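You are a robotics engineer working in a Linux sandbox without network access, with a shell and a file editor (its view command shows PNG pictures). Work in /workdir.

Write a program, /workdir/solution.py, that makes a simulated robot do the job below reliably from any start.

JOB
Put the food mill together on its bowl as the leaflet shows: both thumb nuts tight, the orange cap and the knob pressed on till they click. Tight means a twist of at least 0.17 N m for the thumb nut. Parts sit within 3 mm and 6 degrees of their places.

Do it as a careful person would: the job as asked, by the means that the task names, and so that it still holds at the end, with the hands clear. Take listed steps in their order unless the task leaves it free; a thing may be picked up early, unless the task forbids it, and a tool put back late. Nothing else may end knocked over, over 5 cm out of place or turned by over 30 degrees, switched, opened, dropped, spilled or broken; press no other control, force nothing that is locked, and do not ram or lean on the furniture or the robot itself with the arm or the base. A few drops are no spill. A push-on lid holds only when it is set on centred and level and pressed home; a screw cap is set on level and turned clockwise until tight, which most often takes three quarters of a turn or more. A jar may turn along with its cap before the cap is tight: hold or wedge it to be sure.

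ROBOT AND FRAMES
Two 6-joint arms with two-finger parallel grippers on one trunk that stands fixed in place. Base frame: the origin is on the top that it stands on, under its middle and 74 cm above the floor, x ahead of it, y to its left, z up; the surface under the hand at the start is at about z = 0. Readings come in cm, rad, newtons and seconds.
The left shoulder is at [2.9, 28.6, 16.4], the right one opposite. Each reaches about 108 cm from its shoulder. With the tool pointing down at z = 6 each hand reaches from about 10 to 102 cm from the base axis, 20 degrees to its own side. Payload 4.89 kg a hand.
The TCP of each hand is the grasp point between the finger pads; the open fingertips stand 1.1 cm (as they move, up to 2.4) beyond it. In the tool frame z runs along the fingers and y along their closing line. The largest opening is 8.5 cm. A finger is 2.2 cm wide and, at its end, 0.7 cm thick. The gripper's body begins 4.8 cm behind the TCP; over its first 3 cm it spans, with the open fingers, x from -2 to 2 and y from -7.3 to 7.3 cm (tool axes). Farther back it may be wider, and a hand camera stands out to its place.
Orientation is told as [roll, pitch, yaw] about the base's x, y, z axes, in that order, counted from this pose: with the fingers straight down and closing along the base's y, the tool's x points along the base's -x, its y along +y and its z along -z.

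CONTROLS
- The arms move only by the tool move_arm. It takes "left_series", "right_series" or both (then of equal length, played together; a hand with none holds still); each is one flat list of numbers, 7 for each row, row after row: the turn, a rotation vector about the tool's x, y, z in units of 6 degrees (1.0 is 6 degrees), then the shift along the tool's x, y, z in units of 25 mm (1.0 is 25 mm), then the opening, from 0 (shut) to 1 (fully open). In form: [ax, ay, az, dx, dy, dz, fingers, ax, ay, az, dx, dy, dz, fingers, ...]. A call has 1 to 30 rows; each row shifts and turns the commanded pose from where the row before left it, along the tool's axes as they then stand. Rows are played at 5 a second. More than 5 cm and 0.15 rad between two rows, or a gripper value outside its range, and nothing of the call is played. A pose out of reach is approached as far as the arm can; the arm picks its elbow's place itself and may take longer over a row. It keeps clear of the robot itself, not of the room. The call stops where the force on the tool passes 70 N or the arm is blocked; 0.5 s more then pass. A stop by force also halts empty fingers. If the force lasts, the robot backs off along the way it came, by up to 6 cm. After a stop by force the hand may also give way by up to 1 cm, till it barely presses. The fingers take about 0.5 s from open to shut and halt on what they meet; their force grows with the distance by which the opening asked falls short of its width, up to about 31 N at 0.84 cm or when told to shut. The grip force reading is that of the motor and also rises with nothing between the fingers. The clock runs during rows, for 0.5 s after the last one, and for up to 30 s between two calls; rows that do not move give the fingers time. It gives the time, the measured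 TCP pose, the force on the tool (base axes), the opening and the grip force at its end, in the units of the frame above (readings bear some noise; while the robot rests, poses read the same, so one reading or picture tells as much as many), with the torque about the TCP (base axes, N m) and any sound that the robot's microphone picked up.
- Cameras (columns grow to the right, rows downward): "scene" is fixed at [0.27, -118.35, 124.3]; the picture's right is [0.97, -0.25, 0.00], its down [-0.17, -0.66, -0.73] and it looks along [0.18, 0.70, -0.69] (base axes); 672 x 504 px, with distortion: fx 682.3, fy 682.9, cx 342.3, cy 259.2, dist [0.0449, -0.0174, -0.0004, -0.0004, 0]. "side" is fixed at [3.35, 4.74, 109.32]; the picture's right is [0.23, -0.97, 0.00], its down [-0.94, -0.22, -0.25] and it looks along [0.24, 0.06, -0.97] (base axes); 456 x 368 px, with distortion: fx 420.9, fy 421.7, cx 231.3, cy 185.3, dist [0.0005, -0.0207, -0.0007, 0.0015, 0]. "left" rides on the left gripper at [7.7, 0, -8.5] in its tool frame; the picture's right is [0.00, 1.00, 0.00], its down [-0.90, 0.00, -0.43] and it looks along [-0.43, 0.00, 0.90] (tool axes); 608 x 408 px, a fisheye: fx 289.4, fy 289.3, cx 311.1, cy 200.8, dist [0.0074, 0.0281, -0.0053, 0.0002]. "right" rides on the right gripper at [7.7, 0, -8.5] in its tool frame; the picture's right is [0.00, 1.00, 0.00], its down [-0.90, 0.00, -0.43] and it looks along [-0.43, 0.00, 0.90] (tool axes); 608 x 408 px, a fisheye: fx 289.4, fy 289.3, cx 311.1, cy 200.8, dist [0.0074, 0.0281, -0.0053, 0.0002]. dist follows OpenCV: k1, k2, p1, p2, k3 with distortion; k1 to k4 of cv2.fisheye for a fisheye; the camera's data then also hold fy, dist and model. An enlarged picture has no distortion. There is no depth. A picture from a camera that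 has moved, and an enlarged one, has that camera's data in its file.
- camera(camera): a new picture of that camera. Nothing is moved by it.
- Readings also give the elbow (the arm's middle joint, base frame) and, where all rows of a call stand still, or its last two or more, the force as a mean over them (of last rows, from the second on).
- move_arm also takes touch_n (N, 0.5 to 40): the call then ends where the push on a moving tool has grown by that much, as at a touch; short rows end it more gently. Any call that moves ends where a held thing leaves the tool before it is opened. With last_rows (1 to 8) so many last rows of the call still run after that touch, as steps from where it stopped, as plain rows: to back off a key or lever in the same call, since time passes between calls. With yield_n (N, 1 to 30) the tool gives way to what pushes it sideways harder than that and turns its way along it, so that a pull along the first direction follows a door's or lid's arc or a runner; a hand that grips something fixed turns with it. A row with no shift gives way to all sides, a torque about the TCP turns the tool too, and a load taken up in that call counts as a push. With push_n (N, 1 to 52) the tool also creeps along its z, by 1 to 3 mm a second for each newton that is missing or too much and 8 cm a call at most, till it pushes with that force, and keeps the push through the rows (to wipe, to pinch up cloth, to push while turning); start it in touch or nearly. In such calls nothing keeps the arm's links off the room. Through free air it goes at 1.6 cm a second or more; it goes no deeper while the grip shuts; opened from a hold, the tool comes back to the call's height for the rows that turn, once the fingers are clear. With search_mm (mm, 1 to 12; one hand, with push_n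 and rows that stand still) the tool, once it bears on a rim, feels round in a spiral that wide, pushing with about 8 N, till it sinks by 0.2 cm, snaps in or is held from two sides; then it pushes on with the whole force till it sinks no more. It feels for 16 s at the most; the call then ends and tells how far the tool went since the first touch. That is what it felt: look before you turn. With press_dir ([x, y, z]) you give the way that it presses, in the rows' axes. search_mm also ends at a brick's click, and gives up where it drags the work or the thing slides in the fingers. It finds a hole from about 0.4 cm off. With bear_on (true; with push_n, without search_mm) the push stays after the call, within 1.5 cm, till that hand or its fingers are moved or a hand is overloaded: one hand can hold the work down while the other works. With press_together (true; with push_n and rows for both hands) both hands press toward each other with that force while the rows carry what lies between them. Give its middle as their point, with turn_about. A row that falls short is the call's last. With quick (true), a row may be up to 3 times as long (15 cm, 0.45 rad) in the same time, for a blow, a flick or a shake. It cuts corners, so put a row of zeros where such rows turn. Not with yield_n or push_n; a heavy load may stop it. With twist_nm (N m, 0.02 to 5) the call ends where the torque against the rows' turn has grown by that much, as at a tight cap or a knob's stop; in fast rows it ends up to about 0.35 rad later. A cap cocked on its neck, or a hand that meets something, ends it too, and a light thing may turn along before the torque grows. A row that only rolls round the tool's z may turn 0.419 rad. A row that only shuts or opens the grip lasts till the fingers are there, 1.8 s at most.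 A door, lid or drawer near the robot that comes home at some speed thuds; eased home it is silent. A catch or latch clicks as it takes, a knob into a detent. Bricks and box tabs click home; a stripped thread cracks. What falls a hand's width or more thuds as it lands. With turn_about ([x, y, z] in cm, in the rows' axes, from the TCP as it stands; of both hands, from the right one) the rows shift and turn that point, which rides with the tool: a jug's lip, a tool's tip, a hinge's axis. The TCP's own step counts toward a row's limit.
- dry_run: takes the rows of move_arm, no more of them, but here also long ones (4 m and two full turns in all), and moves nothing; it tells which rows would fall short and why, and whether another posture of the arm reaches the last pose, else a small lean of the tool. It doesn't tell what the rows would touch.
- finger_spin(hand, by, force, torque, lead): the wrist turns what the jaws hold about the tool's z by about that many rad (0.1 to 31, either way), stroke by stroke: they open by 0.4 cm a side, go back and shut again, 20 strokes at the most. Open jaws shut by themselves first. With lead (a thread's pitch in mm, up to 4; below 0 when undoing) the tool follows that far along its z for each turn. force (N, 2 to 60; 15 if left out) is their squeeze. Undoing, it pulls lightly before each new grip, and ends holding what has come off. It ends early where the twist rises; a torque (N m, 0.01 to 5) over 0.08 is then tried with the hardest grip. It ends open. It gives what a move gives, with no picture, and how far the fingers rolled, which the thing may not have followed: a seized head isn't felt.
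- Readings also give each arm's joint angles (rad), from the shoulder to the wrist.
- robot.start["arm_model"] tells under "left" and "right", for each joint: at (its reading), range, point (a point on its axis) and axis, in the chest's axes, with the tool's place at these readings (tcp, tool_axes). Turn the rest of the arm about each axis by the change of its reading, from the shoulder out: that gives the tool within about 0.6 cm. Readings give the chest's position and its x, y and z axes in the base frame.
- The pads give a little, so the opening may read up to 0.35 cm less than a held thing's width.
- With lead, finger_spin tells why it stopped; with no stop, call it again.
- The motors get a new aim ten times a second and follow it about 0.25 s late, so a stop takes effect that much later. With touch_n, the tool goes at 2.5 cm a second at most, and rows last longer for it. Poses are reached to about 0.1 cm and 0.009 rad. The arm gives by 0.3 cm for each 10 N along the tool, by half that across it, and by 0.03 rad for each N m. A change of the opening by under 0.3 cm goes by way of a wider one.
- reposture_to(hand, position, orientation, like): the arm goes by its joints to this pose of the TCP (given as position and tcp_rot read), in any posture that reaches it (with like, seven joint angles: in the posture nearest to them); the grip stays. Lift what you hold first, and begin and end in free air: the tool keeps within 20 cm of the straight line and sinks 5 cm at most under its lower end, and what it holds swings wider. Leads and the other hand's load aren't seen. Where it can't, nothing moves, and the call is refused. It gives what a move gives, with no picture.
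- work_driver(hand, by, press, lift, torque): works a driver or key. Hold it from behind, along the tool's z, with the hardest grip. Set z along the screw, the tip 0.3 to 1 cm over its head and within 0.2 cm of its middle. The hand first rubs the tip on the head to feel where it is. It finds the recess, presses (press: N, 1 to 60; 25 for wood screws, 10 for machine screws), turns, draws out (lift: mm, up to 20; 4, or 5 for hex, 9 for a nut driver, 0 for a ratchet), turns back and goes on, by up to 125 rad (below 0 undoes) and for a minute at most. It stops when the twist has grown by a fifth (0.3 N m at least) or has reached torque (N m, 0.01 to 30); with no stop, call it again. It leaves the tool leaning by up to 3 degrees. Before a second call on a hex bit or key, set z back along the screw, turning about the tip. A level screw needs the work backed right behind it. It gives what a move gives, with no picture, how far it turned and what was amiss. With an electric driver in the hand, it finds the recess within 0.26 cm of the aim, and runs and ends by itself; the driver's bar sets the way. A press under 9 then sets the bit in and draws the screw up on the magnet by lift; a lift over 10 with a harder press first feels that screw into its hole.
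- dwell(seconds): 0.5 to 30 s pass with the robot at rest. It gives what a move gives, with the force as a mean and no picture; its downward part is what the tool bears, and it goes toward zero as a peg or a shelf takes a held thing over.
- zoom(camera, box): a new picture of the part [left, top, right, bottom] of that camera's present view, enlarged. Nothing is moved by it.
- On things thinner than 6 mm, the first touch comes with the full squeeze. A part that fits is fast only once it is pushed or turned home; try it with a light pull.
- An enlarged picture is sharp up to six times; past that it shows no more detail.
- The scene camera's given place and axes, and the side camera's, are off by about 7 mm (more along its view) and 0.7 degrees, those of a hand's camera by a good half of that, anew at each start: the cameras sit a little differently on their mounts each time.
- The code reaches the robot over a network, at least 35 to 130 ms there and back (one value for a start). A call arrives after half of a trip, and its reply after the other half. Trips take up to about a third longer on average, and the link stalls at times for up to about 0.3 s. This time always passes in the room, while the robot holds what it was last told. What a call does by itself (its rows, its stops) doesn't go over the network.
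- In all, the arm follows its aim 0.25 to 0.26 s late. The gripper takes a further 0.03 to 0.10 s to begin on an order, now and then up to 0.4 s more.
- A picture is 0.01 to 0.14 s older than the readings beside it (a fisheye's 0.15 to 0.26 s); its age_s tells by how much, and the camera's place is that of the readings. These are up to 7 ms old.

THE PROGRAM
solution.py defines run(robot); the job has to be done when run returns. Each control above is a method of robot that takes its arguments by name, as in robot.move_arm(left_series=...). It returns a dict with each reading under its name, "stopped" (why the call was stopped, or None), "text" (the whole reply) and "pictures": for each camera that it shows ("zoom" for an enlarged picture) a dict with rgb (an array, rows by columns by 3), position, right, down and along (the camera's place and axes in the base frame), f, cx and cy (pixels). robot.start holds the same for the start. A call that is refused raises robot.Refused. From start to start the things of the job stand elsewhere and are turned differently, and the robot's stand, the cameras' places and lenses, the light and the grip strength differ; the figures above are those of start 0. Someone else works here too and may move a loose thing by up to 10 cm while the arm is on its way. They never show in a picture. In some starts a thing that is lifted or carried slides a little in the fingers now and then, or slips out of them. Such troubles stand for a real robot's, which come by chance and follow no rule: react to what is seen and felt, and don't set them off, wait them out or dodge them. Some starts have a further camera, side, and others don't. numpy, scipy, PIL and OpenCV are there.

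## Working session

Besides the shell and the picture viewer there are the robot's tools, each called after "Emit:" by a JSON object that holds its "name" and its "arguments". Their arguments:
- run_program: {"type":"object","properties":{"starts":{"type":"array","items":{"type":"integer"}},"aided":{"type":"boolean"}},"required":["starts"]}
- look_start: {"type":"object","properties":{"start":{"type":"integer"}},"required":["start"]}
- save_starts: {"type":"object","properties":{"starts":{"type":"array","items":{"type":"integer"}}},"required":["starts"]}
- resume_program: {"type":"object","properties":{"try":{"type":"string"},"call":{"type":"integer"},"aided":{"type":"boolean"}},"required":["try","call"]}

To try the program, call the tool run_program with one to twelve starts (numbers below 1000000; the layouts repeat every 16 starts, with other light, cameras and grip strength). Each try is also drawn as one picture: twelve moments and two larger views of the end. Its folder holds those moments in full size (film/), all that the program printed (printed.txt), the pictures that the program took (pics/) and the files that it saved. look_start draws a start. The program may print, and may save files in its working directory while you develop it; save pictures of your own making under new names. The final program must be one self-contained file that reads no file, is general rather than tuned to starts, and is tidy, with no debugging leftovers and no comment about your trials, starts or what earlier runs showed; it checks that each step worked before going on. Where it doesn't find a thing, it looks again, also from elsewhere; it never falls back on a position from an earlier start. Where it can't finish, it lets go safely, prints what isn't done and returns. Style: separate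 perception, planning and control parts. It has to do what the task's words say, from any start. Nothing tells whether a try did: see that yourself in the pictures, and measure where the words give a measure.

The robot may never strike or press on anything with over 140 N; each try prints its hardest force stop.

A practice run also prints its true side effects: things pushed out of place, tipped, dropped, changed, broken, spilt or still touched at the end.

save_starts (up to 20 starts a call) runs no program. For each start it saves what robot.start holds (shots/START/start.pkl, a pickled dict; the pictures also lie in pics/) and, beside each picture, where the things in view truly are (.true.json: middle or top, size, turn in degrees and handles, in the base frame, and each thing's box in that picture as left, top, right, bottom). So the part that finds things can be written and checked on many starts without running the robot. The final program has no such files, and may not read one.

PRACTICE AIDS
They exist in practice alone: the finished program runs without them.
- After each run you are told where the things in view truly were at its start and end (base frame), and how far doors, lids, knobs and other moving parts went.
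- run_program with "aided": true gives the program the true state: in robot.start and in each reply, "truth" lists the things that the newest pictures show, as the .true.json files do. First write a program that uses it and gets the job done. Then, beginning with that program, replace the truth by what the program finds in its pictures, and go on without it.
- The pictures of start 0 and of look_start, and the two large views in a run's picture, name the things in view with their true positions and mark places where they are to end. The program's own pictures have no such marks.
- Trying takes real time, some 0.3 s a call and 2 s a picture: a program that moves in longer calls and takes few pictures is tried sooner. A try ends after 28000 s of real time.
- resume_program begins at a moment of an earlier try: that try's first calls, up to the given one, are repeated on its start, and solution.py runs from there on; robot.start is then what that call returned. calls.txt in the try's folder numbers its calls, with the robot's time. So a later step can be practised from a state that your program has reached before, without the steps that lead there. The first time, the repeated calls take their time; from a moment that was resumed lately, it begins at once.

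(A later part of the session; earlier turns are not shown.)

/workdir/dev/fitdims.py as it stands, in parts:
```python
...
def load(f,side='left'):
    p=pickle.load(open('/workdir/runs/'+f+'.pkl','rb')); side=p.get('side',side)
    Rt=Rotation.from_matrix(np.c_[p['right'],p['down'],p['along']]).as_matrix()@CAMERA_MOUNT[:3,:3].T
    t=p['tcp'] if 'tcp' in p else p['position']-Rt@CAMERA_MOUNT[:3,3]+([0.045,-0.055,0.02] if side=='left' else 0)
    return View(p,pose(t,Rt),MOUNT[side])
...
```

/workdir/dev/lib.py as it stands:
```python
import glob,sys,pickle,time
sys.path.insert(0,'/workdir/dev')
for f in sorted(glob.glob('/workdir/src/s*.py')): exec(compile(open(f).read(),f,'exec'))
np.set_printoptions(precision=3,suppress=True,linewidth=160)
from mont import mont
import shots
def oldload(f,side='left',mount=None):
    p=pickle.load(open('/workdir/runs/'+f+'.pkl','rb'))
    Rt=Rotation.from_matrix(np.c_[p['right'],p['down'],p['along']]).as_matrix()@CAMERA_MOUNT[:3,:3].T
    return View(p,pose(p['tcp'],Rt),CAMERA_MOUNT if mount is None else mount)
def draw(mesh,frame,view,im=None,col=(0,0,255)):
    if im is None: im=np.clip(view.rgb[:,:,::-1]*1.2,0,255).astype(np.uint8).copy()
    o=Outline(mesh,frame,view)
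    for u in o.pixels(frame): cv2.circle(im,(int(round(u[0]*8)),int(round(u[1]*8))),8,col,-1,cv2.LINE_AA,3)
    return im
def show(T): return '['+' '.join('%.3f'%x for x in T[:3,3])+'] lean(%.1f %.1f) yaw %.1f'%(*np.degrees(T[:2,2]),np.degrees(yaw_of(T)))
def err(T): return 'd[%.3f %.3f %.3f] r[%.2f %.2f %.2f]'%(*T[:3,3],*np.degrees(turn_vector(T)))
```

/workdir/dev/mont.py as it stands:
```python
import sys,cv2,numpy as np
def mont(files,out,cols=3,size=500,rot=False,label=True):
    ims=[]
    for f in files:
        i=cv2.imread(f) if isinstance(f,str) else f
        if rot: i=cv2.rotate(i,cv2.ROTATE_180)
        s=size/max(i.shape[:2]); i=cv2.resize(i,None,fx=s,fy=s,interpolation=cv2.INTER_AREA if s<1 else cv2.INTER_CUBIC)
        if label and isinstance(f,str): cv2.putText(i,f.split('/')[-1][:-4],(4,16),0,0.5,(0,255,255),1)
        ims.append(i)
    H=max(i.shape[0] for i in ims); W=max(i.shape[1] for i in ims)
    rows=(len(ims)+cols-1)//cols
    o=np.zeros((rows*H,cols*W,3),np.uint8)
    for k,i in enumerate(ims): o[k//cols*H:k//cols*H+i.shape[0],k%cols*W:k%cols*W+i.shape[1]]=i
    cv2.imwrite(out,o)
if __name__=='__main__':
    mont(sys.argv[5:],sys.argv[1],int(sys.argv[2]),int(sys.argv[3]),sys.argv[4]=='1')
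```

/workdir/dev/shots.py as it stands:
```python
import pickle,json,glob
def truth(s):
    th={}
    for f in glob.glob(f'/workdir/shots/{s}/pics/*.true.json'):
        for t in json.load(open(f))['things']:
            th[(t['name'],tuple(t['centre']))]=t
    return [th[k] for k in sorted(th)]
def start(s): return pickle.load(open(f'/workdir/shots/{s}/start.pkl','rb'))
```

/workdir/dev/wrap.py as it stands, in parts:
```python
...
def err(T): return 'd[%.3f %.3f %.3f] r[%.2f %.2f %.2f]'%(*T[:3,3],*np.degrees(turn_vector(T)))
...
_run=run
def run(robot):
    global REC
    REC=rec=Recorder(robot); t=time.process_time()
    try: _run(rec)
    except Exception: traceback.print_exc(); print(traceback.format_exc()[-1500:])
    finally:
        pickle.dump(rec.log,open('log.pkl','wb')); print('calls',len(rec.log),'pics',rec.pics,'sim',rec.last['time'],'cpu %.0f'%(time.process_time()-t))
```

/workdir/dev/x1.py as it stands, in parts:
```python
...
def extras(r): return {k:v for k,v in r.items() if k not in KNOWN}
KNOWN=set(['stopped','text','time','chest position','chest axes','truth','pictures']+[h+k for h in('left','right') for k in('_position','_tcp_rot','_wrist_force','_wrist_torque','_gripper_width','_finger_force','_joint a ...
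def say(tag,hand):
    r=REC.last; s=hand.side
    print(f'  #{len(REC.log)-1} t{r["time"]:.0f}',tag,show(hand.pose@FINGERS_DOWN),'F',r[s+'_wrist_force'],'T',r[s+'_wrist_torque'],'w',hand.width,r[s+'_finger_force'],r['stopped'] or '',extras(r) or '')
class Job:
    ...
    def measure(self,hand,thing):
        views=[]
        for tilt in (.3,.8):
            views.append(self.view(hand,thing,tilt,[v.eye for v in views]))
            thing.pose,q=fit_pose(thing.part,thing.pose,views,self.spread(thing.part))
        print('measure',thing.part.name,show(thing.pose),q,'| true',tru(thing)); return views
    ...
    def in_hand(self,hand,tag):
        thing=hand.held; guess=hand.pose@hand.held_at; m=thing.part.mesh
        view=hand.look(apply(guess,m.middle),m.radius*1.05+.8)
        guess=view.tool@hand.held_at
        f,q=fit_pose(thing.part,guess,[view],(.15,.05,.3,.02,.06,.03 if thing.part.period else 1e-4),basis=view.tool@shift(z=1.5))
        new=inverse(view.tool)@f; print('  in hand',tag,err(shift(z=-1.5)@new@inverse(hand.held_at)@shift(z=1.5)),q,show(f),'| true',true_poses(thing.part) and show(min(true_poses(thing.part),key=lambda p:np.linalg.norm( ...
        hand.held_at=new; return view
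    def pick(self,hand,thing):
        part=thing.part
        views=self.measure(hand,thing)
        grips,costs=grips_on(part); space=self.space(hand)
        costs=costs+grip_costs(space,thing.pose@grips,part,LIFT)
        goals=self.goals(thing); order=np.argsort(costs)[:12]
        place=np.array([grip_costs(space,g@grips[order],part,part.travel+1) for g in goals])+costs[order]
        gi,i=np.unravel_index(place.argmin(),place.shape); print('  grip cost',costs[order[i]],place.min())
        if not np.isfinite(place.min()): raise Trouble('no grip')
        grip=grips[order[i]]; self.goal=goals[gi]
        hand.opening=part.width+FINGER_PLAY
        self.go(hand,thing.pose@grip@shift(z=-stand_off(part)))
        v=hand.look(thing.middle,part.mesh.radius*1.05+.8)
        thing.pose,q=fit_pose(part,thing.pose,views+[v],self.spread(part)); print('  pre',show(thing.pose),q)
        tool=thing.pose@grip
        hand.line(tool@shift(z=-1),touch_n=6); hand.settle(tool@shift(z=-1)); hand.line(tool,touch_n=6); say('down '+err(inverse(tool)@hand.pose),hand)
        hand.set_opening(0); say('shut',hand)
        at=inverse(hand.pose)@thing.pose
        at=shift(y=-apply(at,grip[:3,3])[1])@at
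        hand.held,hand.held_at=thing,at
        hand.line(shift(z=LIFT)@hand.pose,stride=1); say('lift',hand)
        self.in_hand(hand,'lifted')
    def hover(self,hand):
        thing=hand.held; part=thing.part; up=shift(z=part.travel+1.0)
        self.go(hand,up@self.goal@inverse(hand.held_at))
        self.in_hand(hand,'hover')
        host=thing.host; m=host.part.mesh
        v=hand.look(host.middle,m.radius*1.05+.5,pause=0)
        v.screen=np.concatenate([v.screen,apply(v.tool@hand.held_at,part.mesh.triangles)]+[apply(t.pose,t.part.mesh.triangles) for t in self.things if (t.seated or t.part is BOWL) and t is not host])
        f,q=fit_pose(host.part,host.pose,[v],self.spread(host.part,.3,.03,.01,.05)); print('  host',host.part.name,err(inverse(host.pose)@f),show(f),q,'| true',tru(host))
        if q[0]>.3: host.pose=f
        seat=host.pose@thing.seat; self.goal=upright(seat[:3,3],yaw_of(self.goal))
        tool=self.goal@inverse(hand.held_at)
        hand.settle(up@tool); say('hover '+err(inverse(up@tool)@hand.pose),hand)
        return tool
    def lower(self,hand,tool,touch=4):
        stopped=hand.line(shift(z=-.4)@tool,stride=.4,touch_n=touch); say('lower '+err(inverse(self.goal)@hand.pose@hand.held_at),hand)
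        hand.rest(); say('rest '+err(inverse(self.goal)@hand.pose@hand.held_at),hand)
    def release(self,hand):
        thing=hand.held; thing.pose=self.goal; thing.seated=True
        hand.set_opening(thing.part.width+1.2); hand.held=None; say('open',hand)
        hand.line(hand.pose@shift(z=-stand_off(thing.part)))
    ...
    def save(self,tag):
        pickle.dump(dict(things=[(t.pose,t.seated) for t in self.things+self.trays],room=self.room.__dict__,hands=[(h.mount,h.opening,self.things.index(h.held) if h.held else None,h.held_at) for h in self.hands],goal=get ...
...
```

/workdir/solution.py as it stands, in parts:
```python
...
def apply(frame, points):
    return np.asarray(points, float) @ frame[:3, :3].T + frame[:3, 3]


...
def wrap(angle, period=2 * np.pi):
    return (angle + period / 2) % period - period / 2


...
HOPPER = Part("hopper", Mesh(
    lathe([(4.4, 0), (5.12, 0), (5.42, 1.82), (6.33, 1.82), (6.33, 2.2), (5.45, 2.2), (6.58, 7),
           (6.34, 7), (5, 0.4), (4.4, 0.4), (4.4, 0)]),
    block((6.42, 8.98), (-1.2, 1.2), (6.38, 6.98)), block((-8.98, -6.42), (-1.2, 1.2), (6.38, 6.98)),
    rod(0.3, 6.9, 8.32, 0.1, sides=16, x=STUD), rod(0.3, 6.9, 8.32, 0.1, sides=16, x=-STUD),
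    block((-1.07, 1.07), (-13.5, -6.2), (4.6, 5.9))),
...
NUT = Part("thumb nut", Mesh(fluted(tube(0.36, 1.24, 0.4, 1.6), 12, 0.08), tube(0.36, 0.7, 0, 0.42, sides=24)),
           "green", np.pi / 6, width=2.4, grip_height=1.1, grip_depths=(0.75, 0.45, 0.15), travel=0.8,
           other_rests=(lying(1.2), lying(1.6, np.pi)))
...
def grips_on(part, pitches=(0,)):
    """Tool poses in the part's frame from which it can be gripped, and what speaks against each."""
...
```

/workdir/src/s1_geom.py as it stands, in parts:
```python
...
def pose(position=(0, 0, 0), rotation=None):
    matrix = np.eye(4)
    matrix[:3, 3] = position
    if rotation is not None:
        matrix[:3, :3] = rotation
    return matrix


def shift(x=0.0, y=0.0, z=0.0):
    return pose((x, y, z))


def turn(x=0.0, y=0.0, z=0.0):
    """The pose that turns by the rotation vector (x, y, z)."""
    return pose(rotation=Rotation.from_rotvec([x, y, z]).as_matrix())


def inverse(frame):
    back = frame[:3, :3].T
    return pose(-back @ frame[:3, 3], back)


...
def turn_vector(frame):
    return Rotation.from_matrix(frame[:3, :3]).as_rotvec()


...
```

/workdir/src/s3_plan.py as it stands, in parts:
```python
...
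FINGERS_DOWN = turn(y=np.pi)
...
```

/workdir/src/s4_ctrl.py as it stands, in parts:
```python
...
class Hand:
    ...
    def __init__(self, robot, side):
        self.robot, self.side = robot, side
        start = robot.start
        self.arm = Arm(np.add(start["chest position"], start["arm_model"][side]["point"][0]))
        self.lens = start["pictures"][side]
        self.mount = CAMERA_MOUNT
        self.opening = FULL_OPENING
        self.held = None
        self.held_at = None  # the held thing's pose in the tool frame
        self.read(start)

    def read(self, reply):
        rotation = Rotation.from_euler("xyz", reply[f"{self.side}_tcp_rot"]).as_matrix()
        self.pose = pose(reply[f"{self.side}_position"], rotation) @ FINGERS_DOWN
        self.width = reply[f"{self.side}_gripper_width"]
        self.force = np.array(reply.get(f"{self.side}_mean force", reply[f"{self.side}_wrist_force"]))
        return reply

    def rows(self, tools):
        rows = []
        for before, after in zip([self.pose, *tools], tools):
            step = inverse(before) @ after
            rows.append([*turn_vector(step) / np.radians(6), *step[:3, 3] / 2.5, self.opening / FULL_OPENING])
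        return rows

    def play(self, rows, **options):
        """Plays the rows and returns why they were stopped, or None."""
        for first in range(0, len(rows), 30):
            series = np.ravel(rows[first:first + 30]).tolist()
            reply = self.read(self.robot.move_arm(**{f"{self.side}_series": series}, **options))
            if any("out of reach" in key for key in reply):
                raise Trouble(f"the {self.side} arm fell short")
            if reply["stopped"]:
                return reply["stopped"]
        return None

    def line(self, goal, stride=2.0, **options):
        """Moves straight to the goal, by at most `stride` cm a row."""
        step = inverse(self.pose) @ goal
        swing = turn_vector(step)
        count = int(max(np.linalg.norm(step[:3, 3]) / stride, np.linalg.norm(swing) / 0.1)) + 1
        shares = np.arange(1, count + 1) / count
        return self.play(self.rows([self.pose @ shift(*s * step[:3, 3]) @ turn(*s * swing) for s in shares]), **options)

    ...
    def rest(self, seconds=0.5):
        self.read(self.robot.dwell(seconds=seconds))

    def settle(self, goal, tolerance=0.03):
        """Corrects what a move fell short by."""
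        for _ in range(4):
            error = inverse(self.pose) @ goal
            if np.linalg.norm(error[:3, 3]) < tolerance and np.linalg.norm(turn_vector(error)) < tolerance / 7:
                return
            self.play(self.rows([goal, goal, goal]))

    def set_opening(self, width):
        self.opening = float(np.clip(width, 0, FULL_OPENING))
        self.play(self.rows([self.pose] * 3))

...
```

View /workdir/runs/008_start0/film.png

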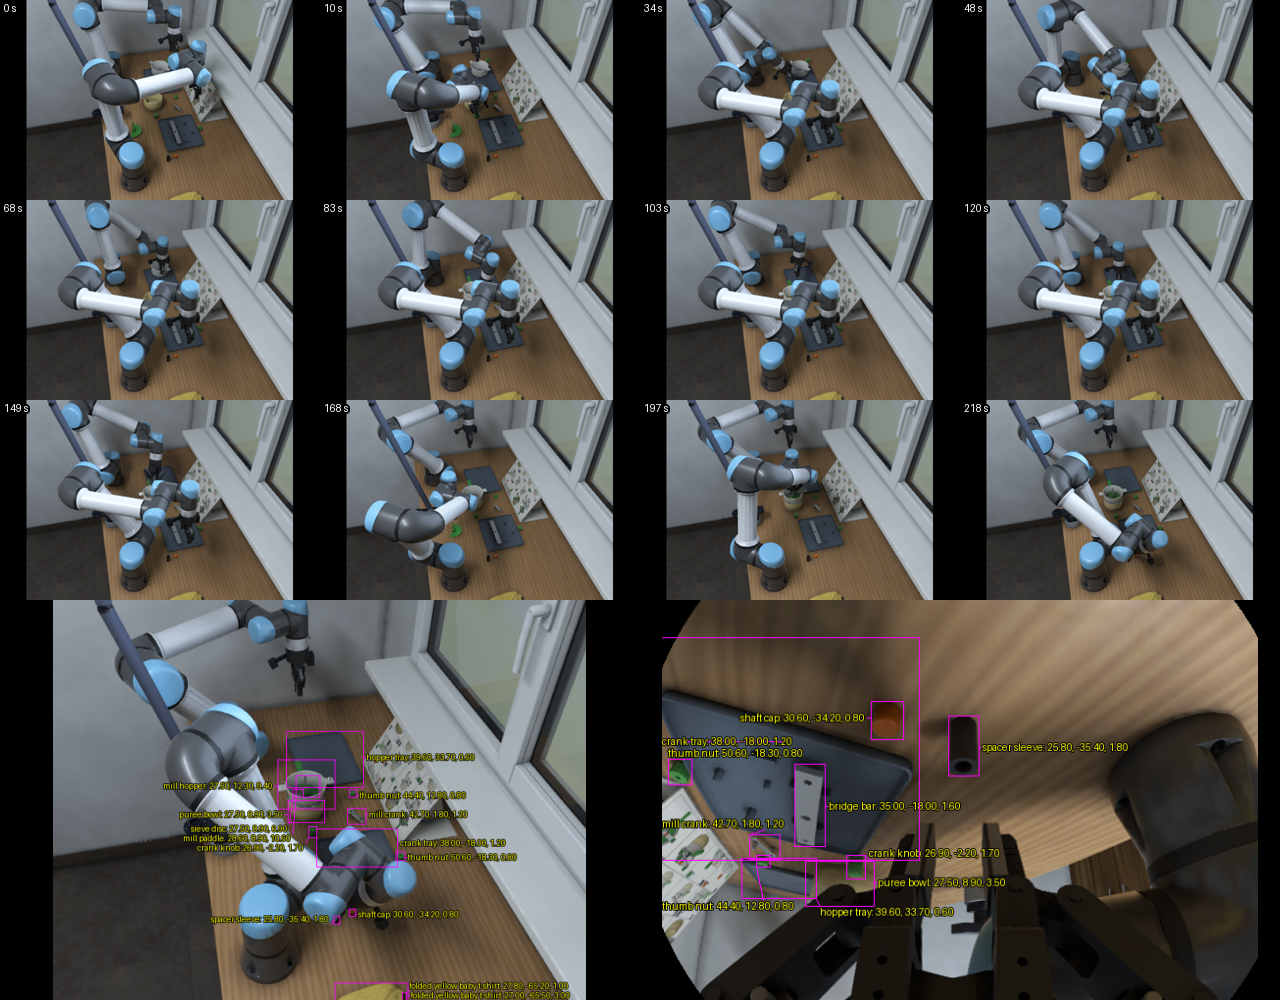

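```bash
cd /workdir/dev && python3 - <<'E'
from lib import *
log=pickle.load(open('../runs/008_start0/log.pkl','rb'))
def P(r,s): return pose(r[s+'_position'],Rotation.from_euler('xyz',r[s+'_tcp_rot']).as_matrix())@FINGERS_DOWN
last=log[0][2]
for i,(n,k,r) in enumerate(log[1:],1):
    if n=='move_arm':
        s='left' if 'left_series' in k else 'right'; rows=np.reshape(k[s+'_series'],(-1,7)); T=P(last,s)
        for row in rows: T=T@shift(*row[3:6]*2.5)@turn(*row[:3]*np.radians(6))
        a=P(last,s); b=P(r,s)
        if len(rows)<=3 and 38<i: print(i,s,len(rows),'asked',(T[:3,3]-a[:3,3]).round(2),np.degrees(turn_vector(T@inverse(a))).round(2),'got',(b[:3,3]-a[:3,3]).round(2),np.degrees(turn_vector(b@inverse(a))).round(2),'dq',np.subtract(r[s+'_joint angles'],last[s+'_joint angles'])[[0,1,3,4,5,6]]*1000)
    if 'time' in r: last=r
E
```

```text
43 left 3 asked [ 0.24  1.39 -5.41] [ 0.14  0.11 -0.01] got [ 0.15  1.44 -5.41] [ 0.01  0.11 -0.  ] dq [-43. 111.  97. 219.  -2. -46.]
44 left 3 asked [ 0.09 -0.05 -0.  ] [ 0.13 -0.   -0.01] got [ 0.1  -0.04 -0.02] [-0.01 -0.11  0.  ] dq [ 0.  2. -3.  0.  0.  2.]
45 left 1 asked [ 0.01  0.22 -0.95] [ 0.14  0.11 -0.01] got [ 0.06  0.22 -1.06] [ 0.15  0.51 -0.06] dq [-4. 33. 10. 35.  4. -5.]
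46 left 3 asked [0. 0. 0.] [0. 0. 0.] got [-0.07  0.    0.05] [ 0.51 -0.04  0.05] dq [6. 0. 0. 1. 8. 7.]
47 left 3 asked [ 0. -0.  3.] [0. 0. 0.] got [0.06 0.11 3.08] [-0.17  0.01  0.  ] dq [  -6.  -80.  -43. -122.   -3.   -7.]
54 left 3 asked [ 0.12 -0.05  0.36] [ 0.29 -0.47  0.37] got [ 0.14 -0.14  0.5 ] [ 0.32 -0.24  0.52] dq [  4.   0. -14. -16.   4.  12.]
55 left 3 asked [-0.02  0.09 -0.14] [-0.03 -0.23 -0.15] got [-0.01  0.   -0.03] [-0.28 -0.69 -0.  ] dq [ 2. -5.  7. 14.  3.  2.]
56 left 3 asked [-0.01  0.09 -0.11] [ 0.25  0.46 -0.15] got [ 0.03  0.2  -0.13] [0.53 0.77 0.  ] dq [ -6.   5.  -6. -14.  -1.  -4.]
57 left 3 asked [-0.04 -0.11  0.02] [-0.28 -0.31 -0.15] got [-0.02 -0.08  0.13] [-0.33 -0.4  -0.35] dq [ 4. -3.  4.  7.  1. -1.]
60 left 3 asked [0. 0. 0.] [0. 0. 0.] got [0. 0. 0.] [0. 0. 0.] dq [0. 0. 0. 0. 0. 0.]
77 left 2 asked [ 0.    0.16 -3.29] [0.03 0.25 0.01] got [ 0.    0.19 -3.29] [0.12 0.44 0.  ] dq [ -5.  96.  42. 129.   2.  -6.]
78 left 1 asked [ 0.   -0.03 -1.  ] [-0.09 -0.19  0.01] got [ 0.    0.08 -1.  ] [-0.09 -0.33  0.  ] dq [-3. 28. 19. 54. -2. -3.]
79 left 3 asked [0. 0. 0.] [0. 0. 0.] got [ 0.   -0.01  0.  ] [-0.11  0.03 -0.  ] dq [-2.  0.  0.  0. -2.  0.]
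80 left 3 asked [ 0. -0.  3.] [0. 0. 0.] got [-0.03  0.05  3.03] [ 0.11 -0.03  0.  ] dq [   0.  -93.  -40. -134.    2.   -2.]
87 left 3 asked [-0.11 -0.26 -0.06] [ 0.78  0.86 -0.06] got [-0.14 -0.27 -0.05] [0.77 0.77 0.  ] dq [  9.  16. -17. -21.   0.  10.]
88 left 3 asked [ 0.03  0.01 -0.01] [ 0.01  0.09 -0.06] got [-0.01  0.   -0.04] [0. 0. 0.] dq [0. 0. 2. 2. 2. 0.]
89 left 3 asked [0.04 0.01 0.03] [ 0.01  0.09 -0.06] got [ 0.06 -0.13 -0.08] [0. 0. 0.] dq [ 1.  5. -2.  4. -2.  2.]
90 left 3 asked [-0.02  0.14  0.11] [ 0.01  0.09 -0.06] got [0.02 0.12 0.18] [0. 0. 0.] dq [-1. -4. -2. -7.  2. -3.]
93 left 3 asked [0. 0. 0.] [0. 0. 0.] got [-0.09  0.02 -0.02] [0.04 0.45 0.  ] dq [ -1.   0.  -4. -10.  -4.   0.]
94 left 3 asked [ 0.07 -0.03  4.3 ] [0. 0. 0.] got [0.18 0.06 4.13] [0. 0. 0.] dq [  -4.  -78.  -63. -141.    0.   -5.]
112 right 3 asked [ 0.19  0.09 -0.12] [ 0.39 -0.1   0.08] got [ 0.26  0.14 -0.09] [ 0.56 -0.1  -0.06] dq [-7.  3.  3. 16. -4. -7.]
113 right 3 asked [-0.07 -0.05 -0.03] [-0.17 -0.01  0.13] got [-0.02 -0.08 -0.06] [0. 0. 0.] dq [-2.  0.  2.  1.  0.  0.]
114 right 3 asked [-0.05  0.03  0.03] [-0.17 -0.01  0.13] got [0.   0.02 0.08] [ 0.   -0.    0.52] dq [ 0. -3.  0. -3.  0. -9.]
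115 right 3 asked [-0.05  0.01 -0.05] [-0.17 -0.01 -0.38] got [-0.08  0.09 -0.05] [-0.65 -0.46 -0.52] dq [14. 10. -7. -2. 12. 23.]
116 right 1 asked [ 0.03 -0.08 -1.  ] [0.48 0.45 0.13] got [ 0.05 -0.13 -1.01] [0.65 0.46 0.06] dq [-14.  20.  24.  47. -12. -14.]
117 right 3 asked [0. 0. 0.] [0. 0. 0.] got [0.   0.   0.01] [0. 0. 0.] dq [0. 0. 0. 0. 0. 0.]
125 right 3 asked [0.06 0.15 0.08] [ 0.06 -0.61 -0.16] got [ 0.04  0.26 -0.04] [-0.15 -0.79 -0.29] dq [ 7.  5. -3.  7. 12. 13.]
126 right 3 asked [ 0.02 -0.11  0.12] [0.22 0.18 0.13] got [ 0.09 -0.14  0.08] [0. 0. 0.] dq [-1. -3.  2. -1.  0. -1.]
127 right 3 asked [-0.07  0.03  0.04] [0.22 0.18 0.13] got [-0.08  0.12  0.15] [0.56 0.32 0.  ] dq [ -4.  -4.   1.   3. -12.  -4.]
128 right 3 asked [ 0.01 -0.09 -0.11] [-0.35 -0.15  0.13] got [ 0.06 -0.11 -0.14] [-0.56 -0.32  0.51] dq [ 4.  4. -1. -3. 12. -5.]
131 right 3 asked [0. 0. 0.] [0. 0. 0.] got [ 0.    0.   -0.01] [0. 0. 0.] dq [0. 0. 0. 0. 0. 0.]
133 right 3 asked [1.02 0.18 4.05] [ 2.36 -0.94  0.28] got [0.8  0.13 3.96] [ 2.32 -1.1   0.5 ] dq [-14. -42. -45. -44.  -9. -23.]
```

```bash
cd /workdir && python3 - <<'E'
s=open('src/s4_ctrl.py').read()
i=s.index('    def settle('); j=s.index('    def set_opening')
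s=s[:i]+'''    def settle(self, goal, point=(0, 0, 2), tolerance=0.04):
        """Brings a point of the tool over its goal; the joints stick, so small turns are left."""
        for _ in range(4):
            miss = apply(goal, point) - apply(self.pose, point)
            if np.linalg.norm(turn_vector(inverse(self.pose) @ goal)) > 0.012:
                aim = goal
            elif np.linalg.norm(miss * [1, 1, 0.3]) > tolerance:
                aim = shift(*0.75 * miss) @ self.pose
            else:
                return
            self.play(self.rows([aim] * 2))

'''+s[j:]
open('src/s4_ctrl.py','w').write(s)
s=open('dev/x1.py').read()
s=s[:s.index('def run(robot):')]
s=s.replace("grips,costs=grips_on(part);","grips,costs=grips_on(part,(0,) if part in(NUT,HOPPER) else (0,15,-15,30,-30));")
s=s.replace("hand.settle(up@tool);","hand.settle(up@tool,hand.held_at[:3,3]);")
s+='''    def restore(self,blob):
        import base64
        d=pickle.loads(base64.b64decode(blob))
        for t,(p,s) in zip(self.things+self.trays,d['things']): t.pose,t.seated=p,s
        self.room.__dict__.update(d['room']); self.goal=d['goal']
        for h,(m,o,i,a) in zip(self.hands,d['hands']): h.mount,h.opening,h.held,h.held_at=m,o,(None if i is None else self.things[i]),a
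'''
open('dev/x1.py','w').write(s)
s=open('src/s4_ctrl.py').read()
print(s.count('start["pictures"][side]'))
E
cat > dev/mk.py <<'E'
import sys,glob,base64
out=''.join(open(f).read() for f in sorted(glob.glob('/workdir/src/s[1-4]*.py')))
out=out.replace('start["pictures"][side]','dict(f=289.4,cx=311.1,cy=200.8,rgb=np.zeros((408,608,3)))').replace('np.add(start["chest position"], start["arm_model"][side]["point"][0])','(5.99,42 if side=="left" else -42,16.41)')
out+=open('/workdir/dev/x1.py').read()
out+='\nSTATE=%r\n'%base64.b64encode(open(sys.argv[2],'rb').read())
out+=open(sys.argv[1]).read()+open('/workdir/dev/wrap.py').read()
open('/workdir/solution.py','w').write(out)
E
cat > dev/y1.py <<'E'
def run(robot):
    job=Job(robot); job.restore(STATE); L,R=job.hands; T=job.things
    for thing,hand in zip(T[4:6],(R,R)):
        job.pick(hand,thing); tool=job.hover(hand); job.save('hover'); job.lower(hand,tool); job.release(hand); job.measure(hand,thing); job.save('done')
    job.measure(R,T[1])
    job.pick(R,T[7]); tool=job.hover(R); job.save('hover'); job.lower(R,tool,3); job.save('on')
E
cat > dev/pr.sh <<'E'
d=$(ls -d /workdir/runs/* | tail -1); cut -c1-${1:-250} $d/printed.txt | sed "s/{'left_mean force.*//; s/stopped in row \([0-9]*\).*/STOP\1/"
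E
ls runs/008_start0/state*; sed -n 136,141p runs/008_start0/calls.txt | cut -c1-150; python3 dev/mk.py dev/y1.py runs/008_start0/state_138_done.pkl
```

```text
1
runs/008_start0/state_100_done.pkl
runs/008_start0/state_128_hover.pkl
runs/008_start0/state_138_done.pkl
runs/008_start0/state_57_hover.pkl
runs/008_start0/state_67_done.pkl
runs/008_start0/state_90_hover.pkl
136 206.4 s move_arm
137 207.5 s dwell
138 207.6 s zoom
139 212.0 s move_arm
140 213.1 s dwell
141 213.2 s zoom
```

Emit:
{"name": "resume_program", "arguments": {"try": "008_start0", "call": 137, "aided": true}}

```text
start 0: the program ran to its end; ended at 327 s after 82 calls; force stops 0; side effects: none; picture: runs/009_start0/film.png
truly, at the start (base frame, cm): puree bowl middle [27.5, 8.9, 3.5], turned 100.0 degrees; mill hopper middle [42.8, 44.4, 4.6], turned 131.0 degrees; sieve disc middle [35.6, 24.8, 1.7], turned -90.0 degrees; mill paddle middle [12.3, -10.9, 4.7], turned 161.0 degrees; spacer sleeve middle [25.8, -35.4, 1.8], turned -9.0 degrees; bridge bar middle [35.0, -18.0, 1.6], turned -90.0 degrees; mill crank middle [42.7, 1.8, 1.2], turned -59.0 degrees; thumb nut middle [50.6, -18.3, 0.8], turned 64.0 degrees; thumb nut middle [44.4, 12.8, 0.8], turned -160.0 degrees; shaft cap middle [30.6, -34.2, 0.8], turned 89.0 degrees; crank knob middle [26.9, -2.2, 1.7], turned 168.0 degrees; crank tray middle [38.0, -18.0, 1.2], turned -90.0 degrees; food mill leaflet middle [62.5, 7.4, 13.3], turned -91.0 degrees; hopper tray middle [39.6, 33.7, 0.6], turned -90.0 degrees
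truly, at the end (base frame, cm): puree bowl middle [27.5, 8.9, 3.5], turned 100.0 degrees; mill hopper middle [27.6, 12.3, 9.4], turned 179.0 degrees; sieve disc middle [27.5, 9.0, 6.9], turned -120.0 degrees; mill paddle middle [28.6, 9.0, 10.6], turned 179.0 degrees; spacer sleeve middle [27.4, 9.1, 10.4], turned 60.0 degrees; bridge bar middle [27.5, 9.1, 13.2], turned 177.0 degrees; mill crank middle [42.7, 1.8, 1.2], turned -59.0 degrees; thumb nut middle [50.6, -18.3, 0.8], turned 64.0 degrees; thumb nut middle [44.4, 12.8, 0.8], turned -160.0 degrees; shaft cap middle [30.6, -34.2, 0.8], turned 89.0 degrees; crank knob middle [26.9, -2.2, 1.7], turned 168.0 degrees; food mill leaflet middle [62.5, 7.4, 13.3], turned -91.0 degrees; hopper tray middle [39.6, 33.7, 0.6], turned -90.0 degrees; crank tray middle [38.0, -18.0, 1.2], turned -90.0 degrees
| true [27.54 8.84 5.24] lean(0.0 0.0) yaw 179.0
  #60 t297 hover d[0.057 -0.023 0.046] r[0.11 -0.19 -0.30] [27.47 8.85 18.68] lean(-0.5 0.1) yaw -0.2 F [-0.8, 0.1, -0.9] T [0.0, 0.03, 0.0] w 2.41 31.1  
SAVED 60 hover
  #61 t300 lower d[-0.172 0.036 2.113] r[0.12 0.19 0.30] [27.69 8.84 16.74] lean(-0.5 0.1) yaw -0.2 F [-0.5, 0.4, 0.5] T [0.0, -0.02, -0.01] w 2.41 30.7 stopped in row 8 (right hand): the force on the tool changed by as much as was asked; the commanded pose now lies on the row's line, as far along as the tool got {'stopped in row 8 (right hand)': "the force on the tool changed by as much as was asked; the commanded pose now lies on the row's line, as far along as the tool got"}
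  #62 t301 rest d[-0.162 0.047 2.113] r[0.12 0.19 0.30] [27.68 8.83 16.74] lean(-0.5 0.1) yaw -0.2 F [-0.4, 1.2, 0.5] T [0.02, 0.04, 0.01] w 2.41 30.8  {'left_mean force': [0.08, 0.08, -0.07], 'right_mean force': [0.17, 0.04, -0.01]}
  #63 t302 open [27.64 8.85 16.73] lean(-0.5 0.1) yaw -0.2 F [-0.3, 0.5, -0.4] T [0.04, -0.03, -0.02] w 3.56 0.1  {'left_mean force': [-0.08, -0.03, -0.22], 'right_mean force': [0.16, 0.0, -0.08]}
measure bridge bar [27.54 9.13 12.91] lean(4.5 -0.7) yaw 177.0 [0.875 0.753] | true [27.50 9.10 12.90] lean(0.0 0.0) yaw 177.0
SAVED 70 done
measure hopper [27.50 8.88 5.21] lean(-0.1 0.0) yaw 178.8 [0.45  0.535] | true [27.54 8.84 5.24] lean(0.0 0.0) yaw 179.0
measure thumb nut [44.40 12.85 -0.00] lean(0.9 0.6) yaw -152.1 [0.753 0.738] | true [44.40 12.80 0.00] lean(0.0 0.0) yaw -160.0
  grip cost inf inf
Traceback (most recent call last):
  File "solution.py", line 1002, in run
    try: _run(rec)
         ~~~~^^^^^
  File "solution.py", line 973, in run
    job.pick(R,T[7]); tool=job.hover(R); job.save('hover'); job.lower(R,tool,3); job.save('on')
    ~~~~~~~~^^^^^^^^
  File "solution.py", line 920, in pick
    if not np.isfinite(place.min()): raise Trouble('no grip')
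                                     ^^^^^^^^^^^^^^^^^^^^^^^^
<run_path>.Trouble: no grip
Traceback (most recent call last):
  File "solution.py", line 1002, in run
    try: _run(rec)
         ~~~~^^^^^
  File "solution.py", line 973, in run
    job.pick(R,T[7]); tool=job.hover(R); job.save('hover'); job.lower(R,tool,3); job.save('on')
    ~~~~~~~~^^^^^^^^
  File "solution.py", line 920, in pick
    if not np.isfinite(place.min()): raise Trouble('no grip')
                                     ^^^^^^^^^^^^^^^^^^^^^^^^
<run_path>.Trouble: no grip

calls 83 pics 20 sim 327.0 cpu 10
```

```bash
cd /workdir && sh dev/pr.sh
```

```text
measure sleeve [25.74 -35.40 0.03] lean(0.3 0.3) yaw -9.0 [0.522 0.757] | true [25.80 -35.40 0.05] lean(0.0 0.0) yaw -9.0
  grip cost 7.92556395246952 12.600578090531211
  pre [25.76 -35.38 0.05] lean(0.2 -0.0) yaw -9.0 [0.587 0.549 0.589]
  #15 t233 down d[0.071 -0.039 -0.056] r[-0.25 -0.06 -0.01] [26.07 -35.47 3.75] lean(14.8 -2.6) yaw -9.0 F [-0.4, -0.4, 0.2] T [0.0, 0.0, 0.0] w 3.49 0.1  
  #16 t235 shut [26.07 -35.47 3.75] lean(14.8 -2.6) yaw -9.0 F [0.4, 0.1, 0.3] T [0.01, -0.01, 0.02] w 1.7 30.6  
  #17 t236 lift [26.03 -35.46 6.76] lean(14.8 -2.6) yaw -9.0 F [0.3, 0.0, -0.4] T [-0.02, 0.03, -0.01] w 1.7 31.1  
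  in hand lifted d[0.060 0.015 -0.090] r[-0.03 -0.43 0.00] [0.894] [25.71 -35.40 3.15] lean(-0.1 -0.1) yaw -9.0 | true [25.70 -35.40 3.05] lean(0.0 0.0) yaw -9.0
  in hand hover d[0.088 0.003 -0.135] r[0.04 -0.23 0.00] [0.888] [27.44 8.82 16.35] lean(-0.2 -0.2) yaw 59.9 | true [27.50 8.90 16.05] lean(0.0 0.0) yaw 60.0
  host paddle d[-0.086 0.048 0.007] r[-0.24 0.00 -0.29] [27.53 8.96 5.93] lean(-0.1 -0.3) yaw 179.6 [0.873] | true [27.55 8.90 5.92] lean(0.0 0.0) yaw 180.0
  #27 t249 hover d[0.029 -0.003 -0.065] r[0.09 -0.19 0.01] [27.74 9.27 19.80] lean(7.8 13.1) yaw 59.9 F [-1.0, 0.4, -0.2] T [-0.02, -0.02, -0.01] w 1.7 30.6  
SAVED 27 hover
  #28 t254 lower d[0.031 0.159 0.289] r[-0.09 -0.19 0.02] [27.61 9.38 12.32] lean(7.8 13.1) yaw 59.9 F [-0.6, 0.4, 1.0] T [-0.01, 0.0, -0.02] w 1.7 30.8 STOP21
  #29 t255 rest d[0.044 0.155 0.289] r[-0.09 -0.19 0.02] [27.62 9.39 12.32] lean(7.8 13.1) yaw 59.9 F [-0.2, -0.1, -0.1] T [0.03, 0.01, 0.01] w 1.7 30.5  
  #30 t256 open [27.62 9.39 12.31] lean(7.8 13.1) yaw 59.9 F [-0.1, -0.4, -1.1] T [-0.03, -0.01, 0.02] w 2.93 0.0  
measure sleeve [27.41 9.08 8.64] lean(-0.1 -0.2) yaw 59.9 [0.59  0.655] | true [27.40 9.10 8.65] lean(0.0 0.0) yaw 60.0
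SAVED 37 done
measure bridge bar [35.01 -17.96 1.31] lean(-1.0 -0.1) yaw -89.9 [0.891 0.92 ] | true [35.00 -18.00 1.30] lean(0.0 0.0) yaw -90.0
  grip cost 18.723609198086464 21.513443334103428
  pre [35.01 -17.97 1.31] lean(-1.1 -0.1) yaw -89.9 [0.892 0.919 0.88 ]
  #48 t282 down d[0.006 0.111 0.064] r[0.07 0.02 0.07] [34.85 -17.98 3.79] lean(-1.2 -0.1) yaw 90.0 F [-0.5, 0.3, 0.3] T [-0.02, 0.01, 0.03] w 4.14 0.1  
  #49 t283 shut [34.85 -17.98 3.78] lean(-1.2 -0.1) yaw 90.0 F [-0.1, 0.2, 0.1] T [0.0, -0.01, -0.01] w 2.41 30.1  
  #50 t285 lift [34.94 -18.01 6.89] lean(-1.2 -0.1) yaw 90.0 F [-0.1, 0.0, -0.9] T [0.01, 0.0, 0.03] w 2.41 29.9  
  in hand lifted d[-0.008 -0.006 0.014] r[0.13 0.73 0.03] [0.9] [34.99 -18.00 4.39] lean(-1.3 0.5) yaw -90.0 | true [35.00 -18.00 4.40] lean(0.0 0.0) yaw -90.0
  in hand hover d[0.013 0.006 -0.006] r[-0.06 -0.38 -0.13] [0.923] [27.53 8.86 16.00] lean(-0.2 -0.0) yaw -180.0 | true [27.50 8.90 16.00] lean(0.0 0.0) yaw 180.0
  host hopper d[0.047 -0.040 0.021] r[0.05 0.22 -0.86] [27.54 8.92 5.15] lean(-0.1 -0.4) yaw 178.8 [0.694] | true [27.54 8.84 5.24] lean(0.0 0.0) yaw 179.0
  #60 t297 hover d[0.057 -0.023 0.046] r[0.11 -0.19 -0.30] [27.47 8.85 18.68] lean(-0.5 0.1) yaw -0.2 F [-0.8, 0.1, -0.9] T [0.0, 0.03, 0.0] w 2.41 31.1  
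SAVED 60 hover
  #61 t300 lower d[-0.172 0.036 2.113] r[0.12 0.19 0.30] [27.69 8.84 16.74] lean(-0.5 0.1) yaw -0.2 F [-0.5, 0.4, 0.5] T [0.0, -0.02, -0.01] w 2.41 30.7 STOP8
  #62 t301 rest d[-0.162 0.047 2.113] r[0.12 0.19 0.30] [27.68 8.83 16.74] lean(-0.5 0.1) yaw -0.2 F [-0.4, 1.2, 0.5] T [0.02, 0.04, 0.01] w 2.41 30.8  
  #63 t302 open [27.64 8.85 16.73] lean(-0.5 0.1) yaw -0.2 F [-0.3, 0.5, -0.4] T [0.04, -0.03, -0.02] w 3.56 0.1  
measure bridge bar [27.54 9.13 12.91] lean(4.5 -0.7) yaw 177.0 [0.875 0.753] | true [27.50 9.10 12.90] lean(0.0 0.0) yaw 177.0
SAVED 70 done
measure hopper [27.50 8.88 5.21] lean(-0.1 0.0) yaw 178.8 [0.45  0.535] | true [27.54 8.84 5.24] lean(0.0 0.0) yaw 179.0
measure thumb nut [44.40 12.85 -0.00] lean(0.9 0.6) yaw -152.1 [0.753 0.738] | true [44.40 12.80 0.00] lean(0.0 0.0) yaw -160.0
  grip cost inf inf
Traceback (most recent call last):
  File "solution.py", line 1002, in run
    try: _run(rec)
         ~~~~^^^^^
  File "solution.py", line 973, in run
    job.pick(R,T[7]); tool=job.hover(R); job.save('hover'); job.lower(R,tool,3); job.save('on')
    ~~~~~~~~^^^^^^^^
  File "solution.py", line 920, in pick
    if not np.isfinite(place.min()): raise Trouble('no grip')
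                                     ^^^^^^^^^^^^^^^^^^^^^^^^
<run_path>.Trouble: no grip
Traceback (most recent call last):
  File "solution.py", line 1002, in run
    try: _run(rec)
         ~~~~^^^^^
  File "solution.py", line 973, in run
    job.pick(R,T[7]); tool=job.hover(R); job.save('hover'); job.lower(R,tool,3); job.save('on')
    ~~~~~~~~^^^^^^^^
  File "solution.py", line 920, in pick
    if not np.isfinite(place.min()): raise Trouble('no grip')
                                     ^^^^^^^^^^^^^^^^^^^^^^^^
<run_path>.Trouble: no grip

calls 83 pics 20 sim 327.0 cpu 10
```

```bash
cd /workdir && sed -n '1,3p;196,202p' runs/009_start0/calls.txt | cut -c1-150; cat > dev/y2.py <<'E'
def run(robot):
    job=Job(robot); job.restore(STATE); L,R=job.hands; T=job.things
    h=R
    def rep(tag): say(tag+' '+err(inverse(job.goal)@h.pose@h.held_at),h)
    rep('start'); top=h.pose.copy()
    for trial,opt in enumerate([dict(push_n=8,search_mm=3),dict(push_n=8,search_mm=3),dict(push_n=4,search_mm=2),dict(push_n=8,search_mm=3)]):
        h.play(h.rows([h.pose]*2),**opt); rep('search'); print(REC.last['text'][-420:])
        h.rest(); job.in_hand(h,'after')
        print([ (n,[t['centre'] for t in v],[t['yaw'] for t in v]) for n,v in REC.truth.items() if n in('puree bowl','mill hopper','sieve disc','spacer sleeve')])
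        a=trial*2.
        h.line(shift(z=top[2,3]+.4-h.pose[2,3])@h.pose,stride=.5); h.settle(shift(.15*np.cos(a),.15*np.sin(a))@job.goal@shift(z=2.5)@inverse(h.held_at))
        h.line(shift(z=-2.8)@h.pose,stride=.4,touch_n=3); rep('lower')
E
python3 dev/mk.py dev/y2.py runs/009_start0/state_60_hover.pkl
```

```text
1 1.3 s move_arm
2 2.7 s move_arm
3 5.1 s move_arm
196 296.4 s move_arm
197 297.4 s move_arm
198 299.6 s move_arm
199 300.7 s dwell
200 302.1 s move_arm
201 303.1 s move_arm
202 304.7 s move_arm
```

Emit:
{"name": "resume_program", "arguments": {"try": "009_start0", "call": 199, "aided": true}}

```text
start 0: the program ran to its end; ended at 399 s after 33 calls; force stops 0; side effects: mill bridge is still touched; picture: runs/010_start0/film.png
truly, at the start (base frame, cm): puree bowl middle [27.5, 8.9, 3.5], turned 100.0 degrees; mill hopper middle [42.8, 44.4, 4.6], turned 131.0 degrees; sieve disc middle [35.6, 24.8, 1.7], turned -90.0 degrees; mill paddle middle [12.3, -10.9, 4.7], turned 161.0 degrees; spacer sleeve middle [25.8, -35.4, 1.8], turned -9.0 degrees; bridge bar middle [35.0, -18.0, 1.6], turned -90.0 degrees; mill crank middle [42.7, 1.8, 1.2], turned -59.0 degrees; thumb nut middle [50.6, -18.3, 0.8], turned 64.0 degrees; thumb nut middle [44.4, 12.8, 0.8], turned -160.0 degrees; shaft cap middle [30.6, -34.2, 0.8], turned 89.0 degrees; crank knob middle [26.9, -2.2, 1.7], turned 168.0 degrees; crank tray middle [38.0, -18.0, 1.2], turned -90.0 degrees; food mill leaflet middle [62.5, 7.4, 13.3], turned -91.0 degrees; hopper tray middle [39.6, 33.7, 0.6], turned -90.0 degrees
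truly, at the end (base frame, cm): puree bowl middle [27.6, 8.8, 3.5], turned 92.0 degrees; mill hopper middle [27.7, 12.3, 9.4], turned -179.0 degrees; sieve disc middle [27.8, 9.0, 6.9], turned -119.0 degrees; mill paddle middle [28.9, 9.0, 10.6], turned -178.0 degrees; spacer sleeve middle [27.7, 9.0, 10.4], turned 62.0 degrees; bridge bar middle [27.7, 8.9, 13.8], turned 179.0 degrees; mill crank middle [42.7, 1.8, 1.2], turned -59.0 degrees; thumb nut middle [50.6, -18.3, 0.8], turned 64.0 degrees; thumb nut middle [44.4, 12.8, 0.8], turned -160.0 degrees; shaft cap middle [30.6, -34.2, 0.8], turned 89.0 degrees; crank knob middle [26.9, -2.2, 1.7], turned 168.0 degrees; hopper tray middle [39.6, 33.7, 0.6], turned -90.0 degrees; crank tray middle [38.0, -18.0, 1.2], turned -90.0 degrees; food mill leaflet middle [62.5, 7.4, 13.3], turned -91.0 degrees
-0.01, -0.0, 16.41]
chest axes: [[1.0, 0.0, 0.0], [0.0, 1.0, 0.0], [0.0, 0.0, 1.0]]
  in hand after d[-0.009 -0.008 0.092] r[0.04 0.68 0.10] [0.878] [27.35 9.23 14.34] lean(0.4 -0.0) yaw 178.5 | true [27.40 9.20 14.30] lean(0.0 0.0) yaw 178.0
[('sieve disc', [[27.8, 9.0, 6.9]], [-119.0]), ('puree bowl', [[27.6, 8.8, 3.5]], [92.0]), ('mill hopper', [[27.7, 12.3, 9.4]], [-179.0]), ('spacer sleeve', [[27.6, 9.1, 10.4]], [61.0])]
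  #25 t375 lower d[0.040 0.079 2.150] r[0.09 -0.47 -0.17] [27.50 8.80 16.77] lean(0.4 0.1) yaw -0.8 F [0.8, 0.3, 0.0] T [0.01, -0.03, 0.0] w 2.39 30.6 stopped in row 3 (right hand): the force on the tool changed by as much as was asked; the commanded pose now lies on the row's line, as far along as the tool got {'stopped in row 3 (right hand)': "the force on the tool changed by as much as was asked; the commanded pose now lies on the row's line, as far along as the tool got"}
  #26 t392 search d[0.044 0.194 2.170] r[-0.02 -0.36 -1.14] [27.49 8.68 16.79] lean(0.3 -0.0) yaw -1.8 F [0.7, 1.4, 8.5] T [0.09, -0.03, 0.02] w 2.39 30.6  {'left_mean force': [0.0, 0.09, 0.02], 'right_mean force': [0.59, -0.28, 7.3], 'the right tool went since the first touch': [0.0, -0.25, 0.01]}
ist_torque: [0.09, -0.03, 0.02]
right_gripper_width: 2.39
right_finger_force: 30.6
right_joint angles: [0.922, 0.194, 0.0, 1.829, 2.019, 1.567, 0.955]
right_elbow: [10.22, -35.33, 58.07]
right joints allow a turn about the tool's z of: [2.094, -3.84]
the right tool went since the first touch: [0.0, -0.25, 0.01]
chest position: [-0.01, -0.0, 16.41]
chest axes: [[1.0, 0.0, 0.0001], [0.0, 1.0, 0.0], [-0.0001, 0.0, 1.0]]
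  in hand after d[0.010 0.002 -0.038] r[-0.05 -0.44 0.01] [0.908] [27.48 8.69 14.35] lean(-0.1 -0.2) yaw 178.4 | true [27.50 8.70 14.30] lean(0.0 0.0) yaw 178.0
[('sieve disc', [[27.8, 9.0, 6.9]], [-119.0]), ('puree bowl', [[27.6, 8.8, 3.5]], [92.0]), ('mill hopper', [[27.7, 12.3, 9.4]], [-179.0]), ('spacer sleeve', [[27.7, 8.9, 10.4]], [62.0])]
  #33 t399 lower d[-0.200 -0.021 1.448] r[-0.06 0.26 -0.18] [27.73 8.89 16.03] lean(0.1 -0.0) yaw -0.8 F [0.6, -0.8, 0.0] T [-0.01, -0.11, -0.02] w 2.39 31.0 stopped in row 5 (right hand): the force on the tool changed by as much as was asked; the commanded pose now lies on the row's line, as far along as the tool got {'stopped in row 5 (right hand)': "the force on the tool changed by as much as was asked; the commanded pose now lies on the row's line, as far along as the tool got"}
calls 34 pics 4 sim 398.7 cpu 1
```

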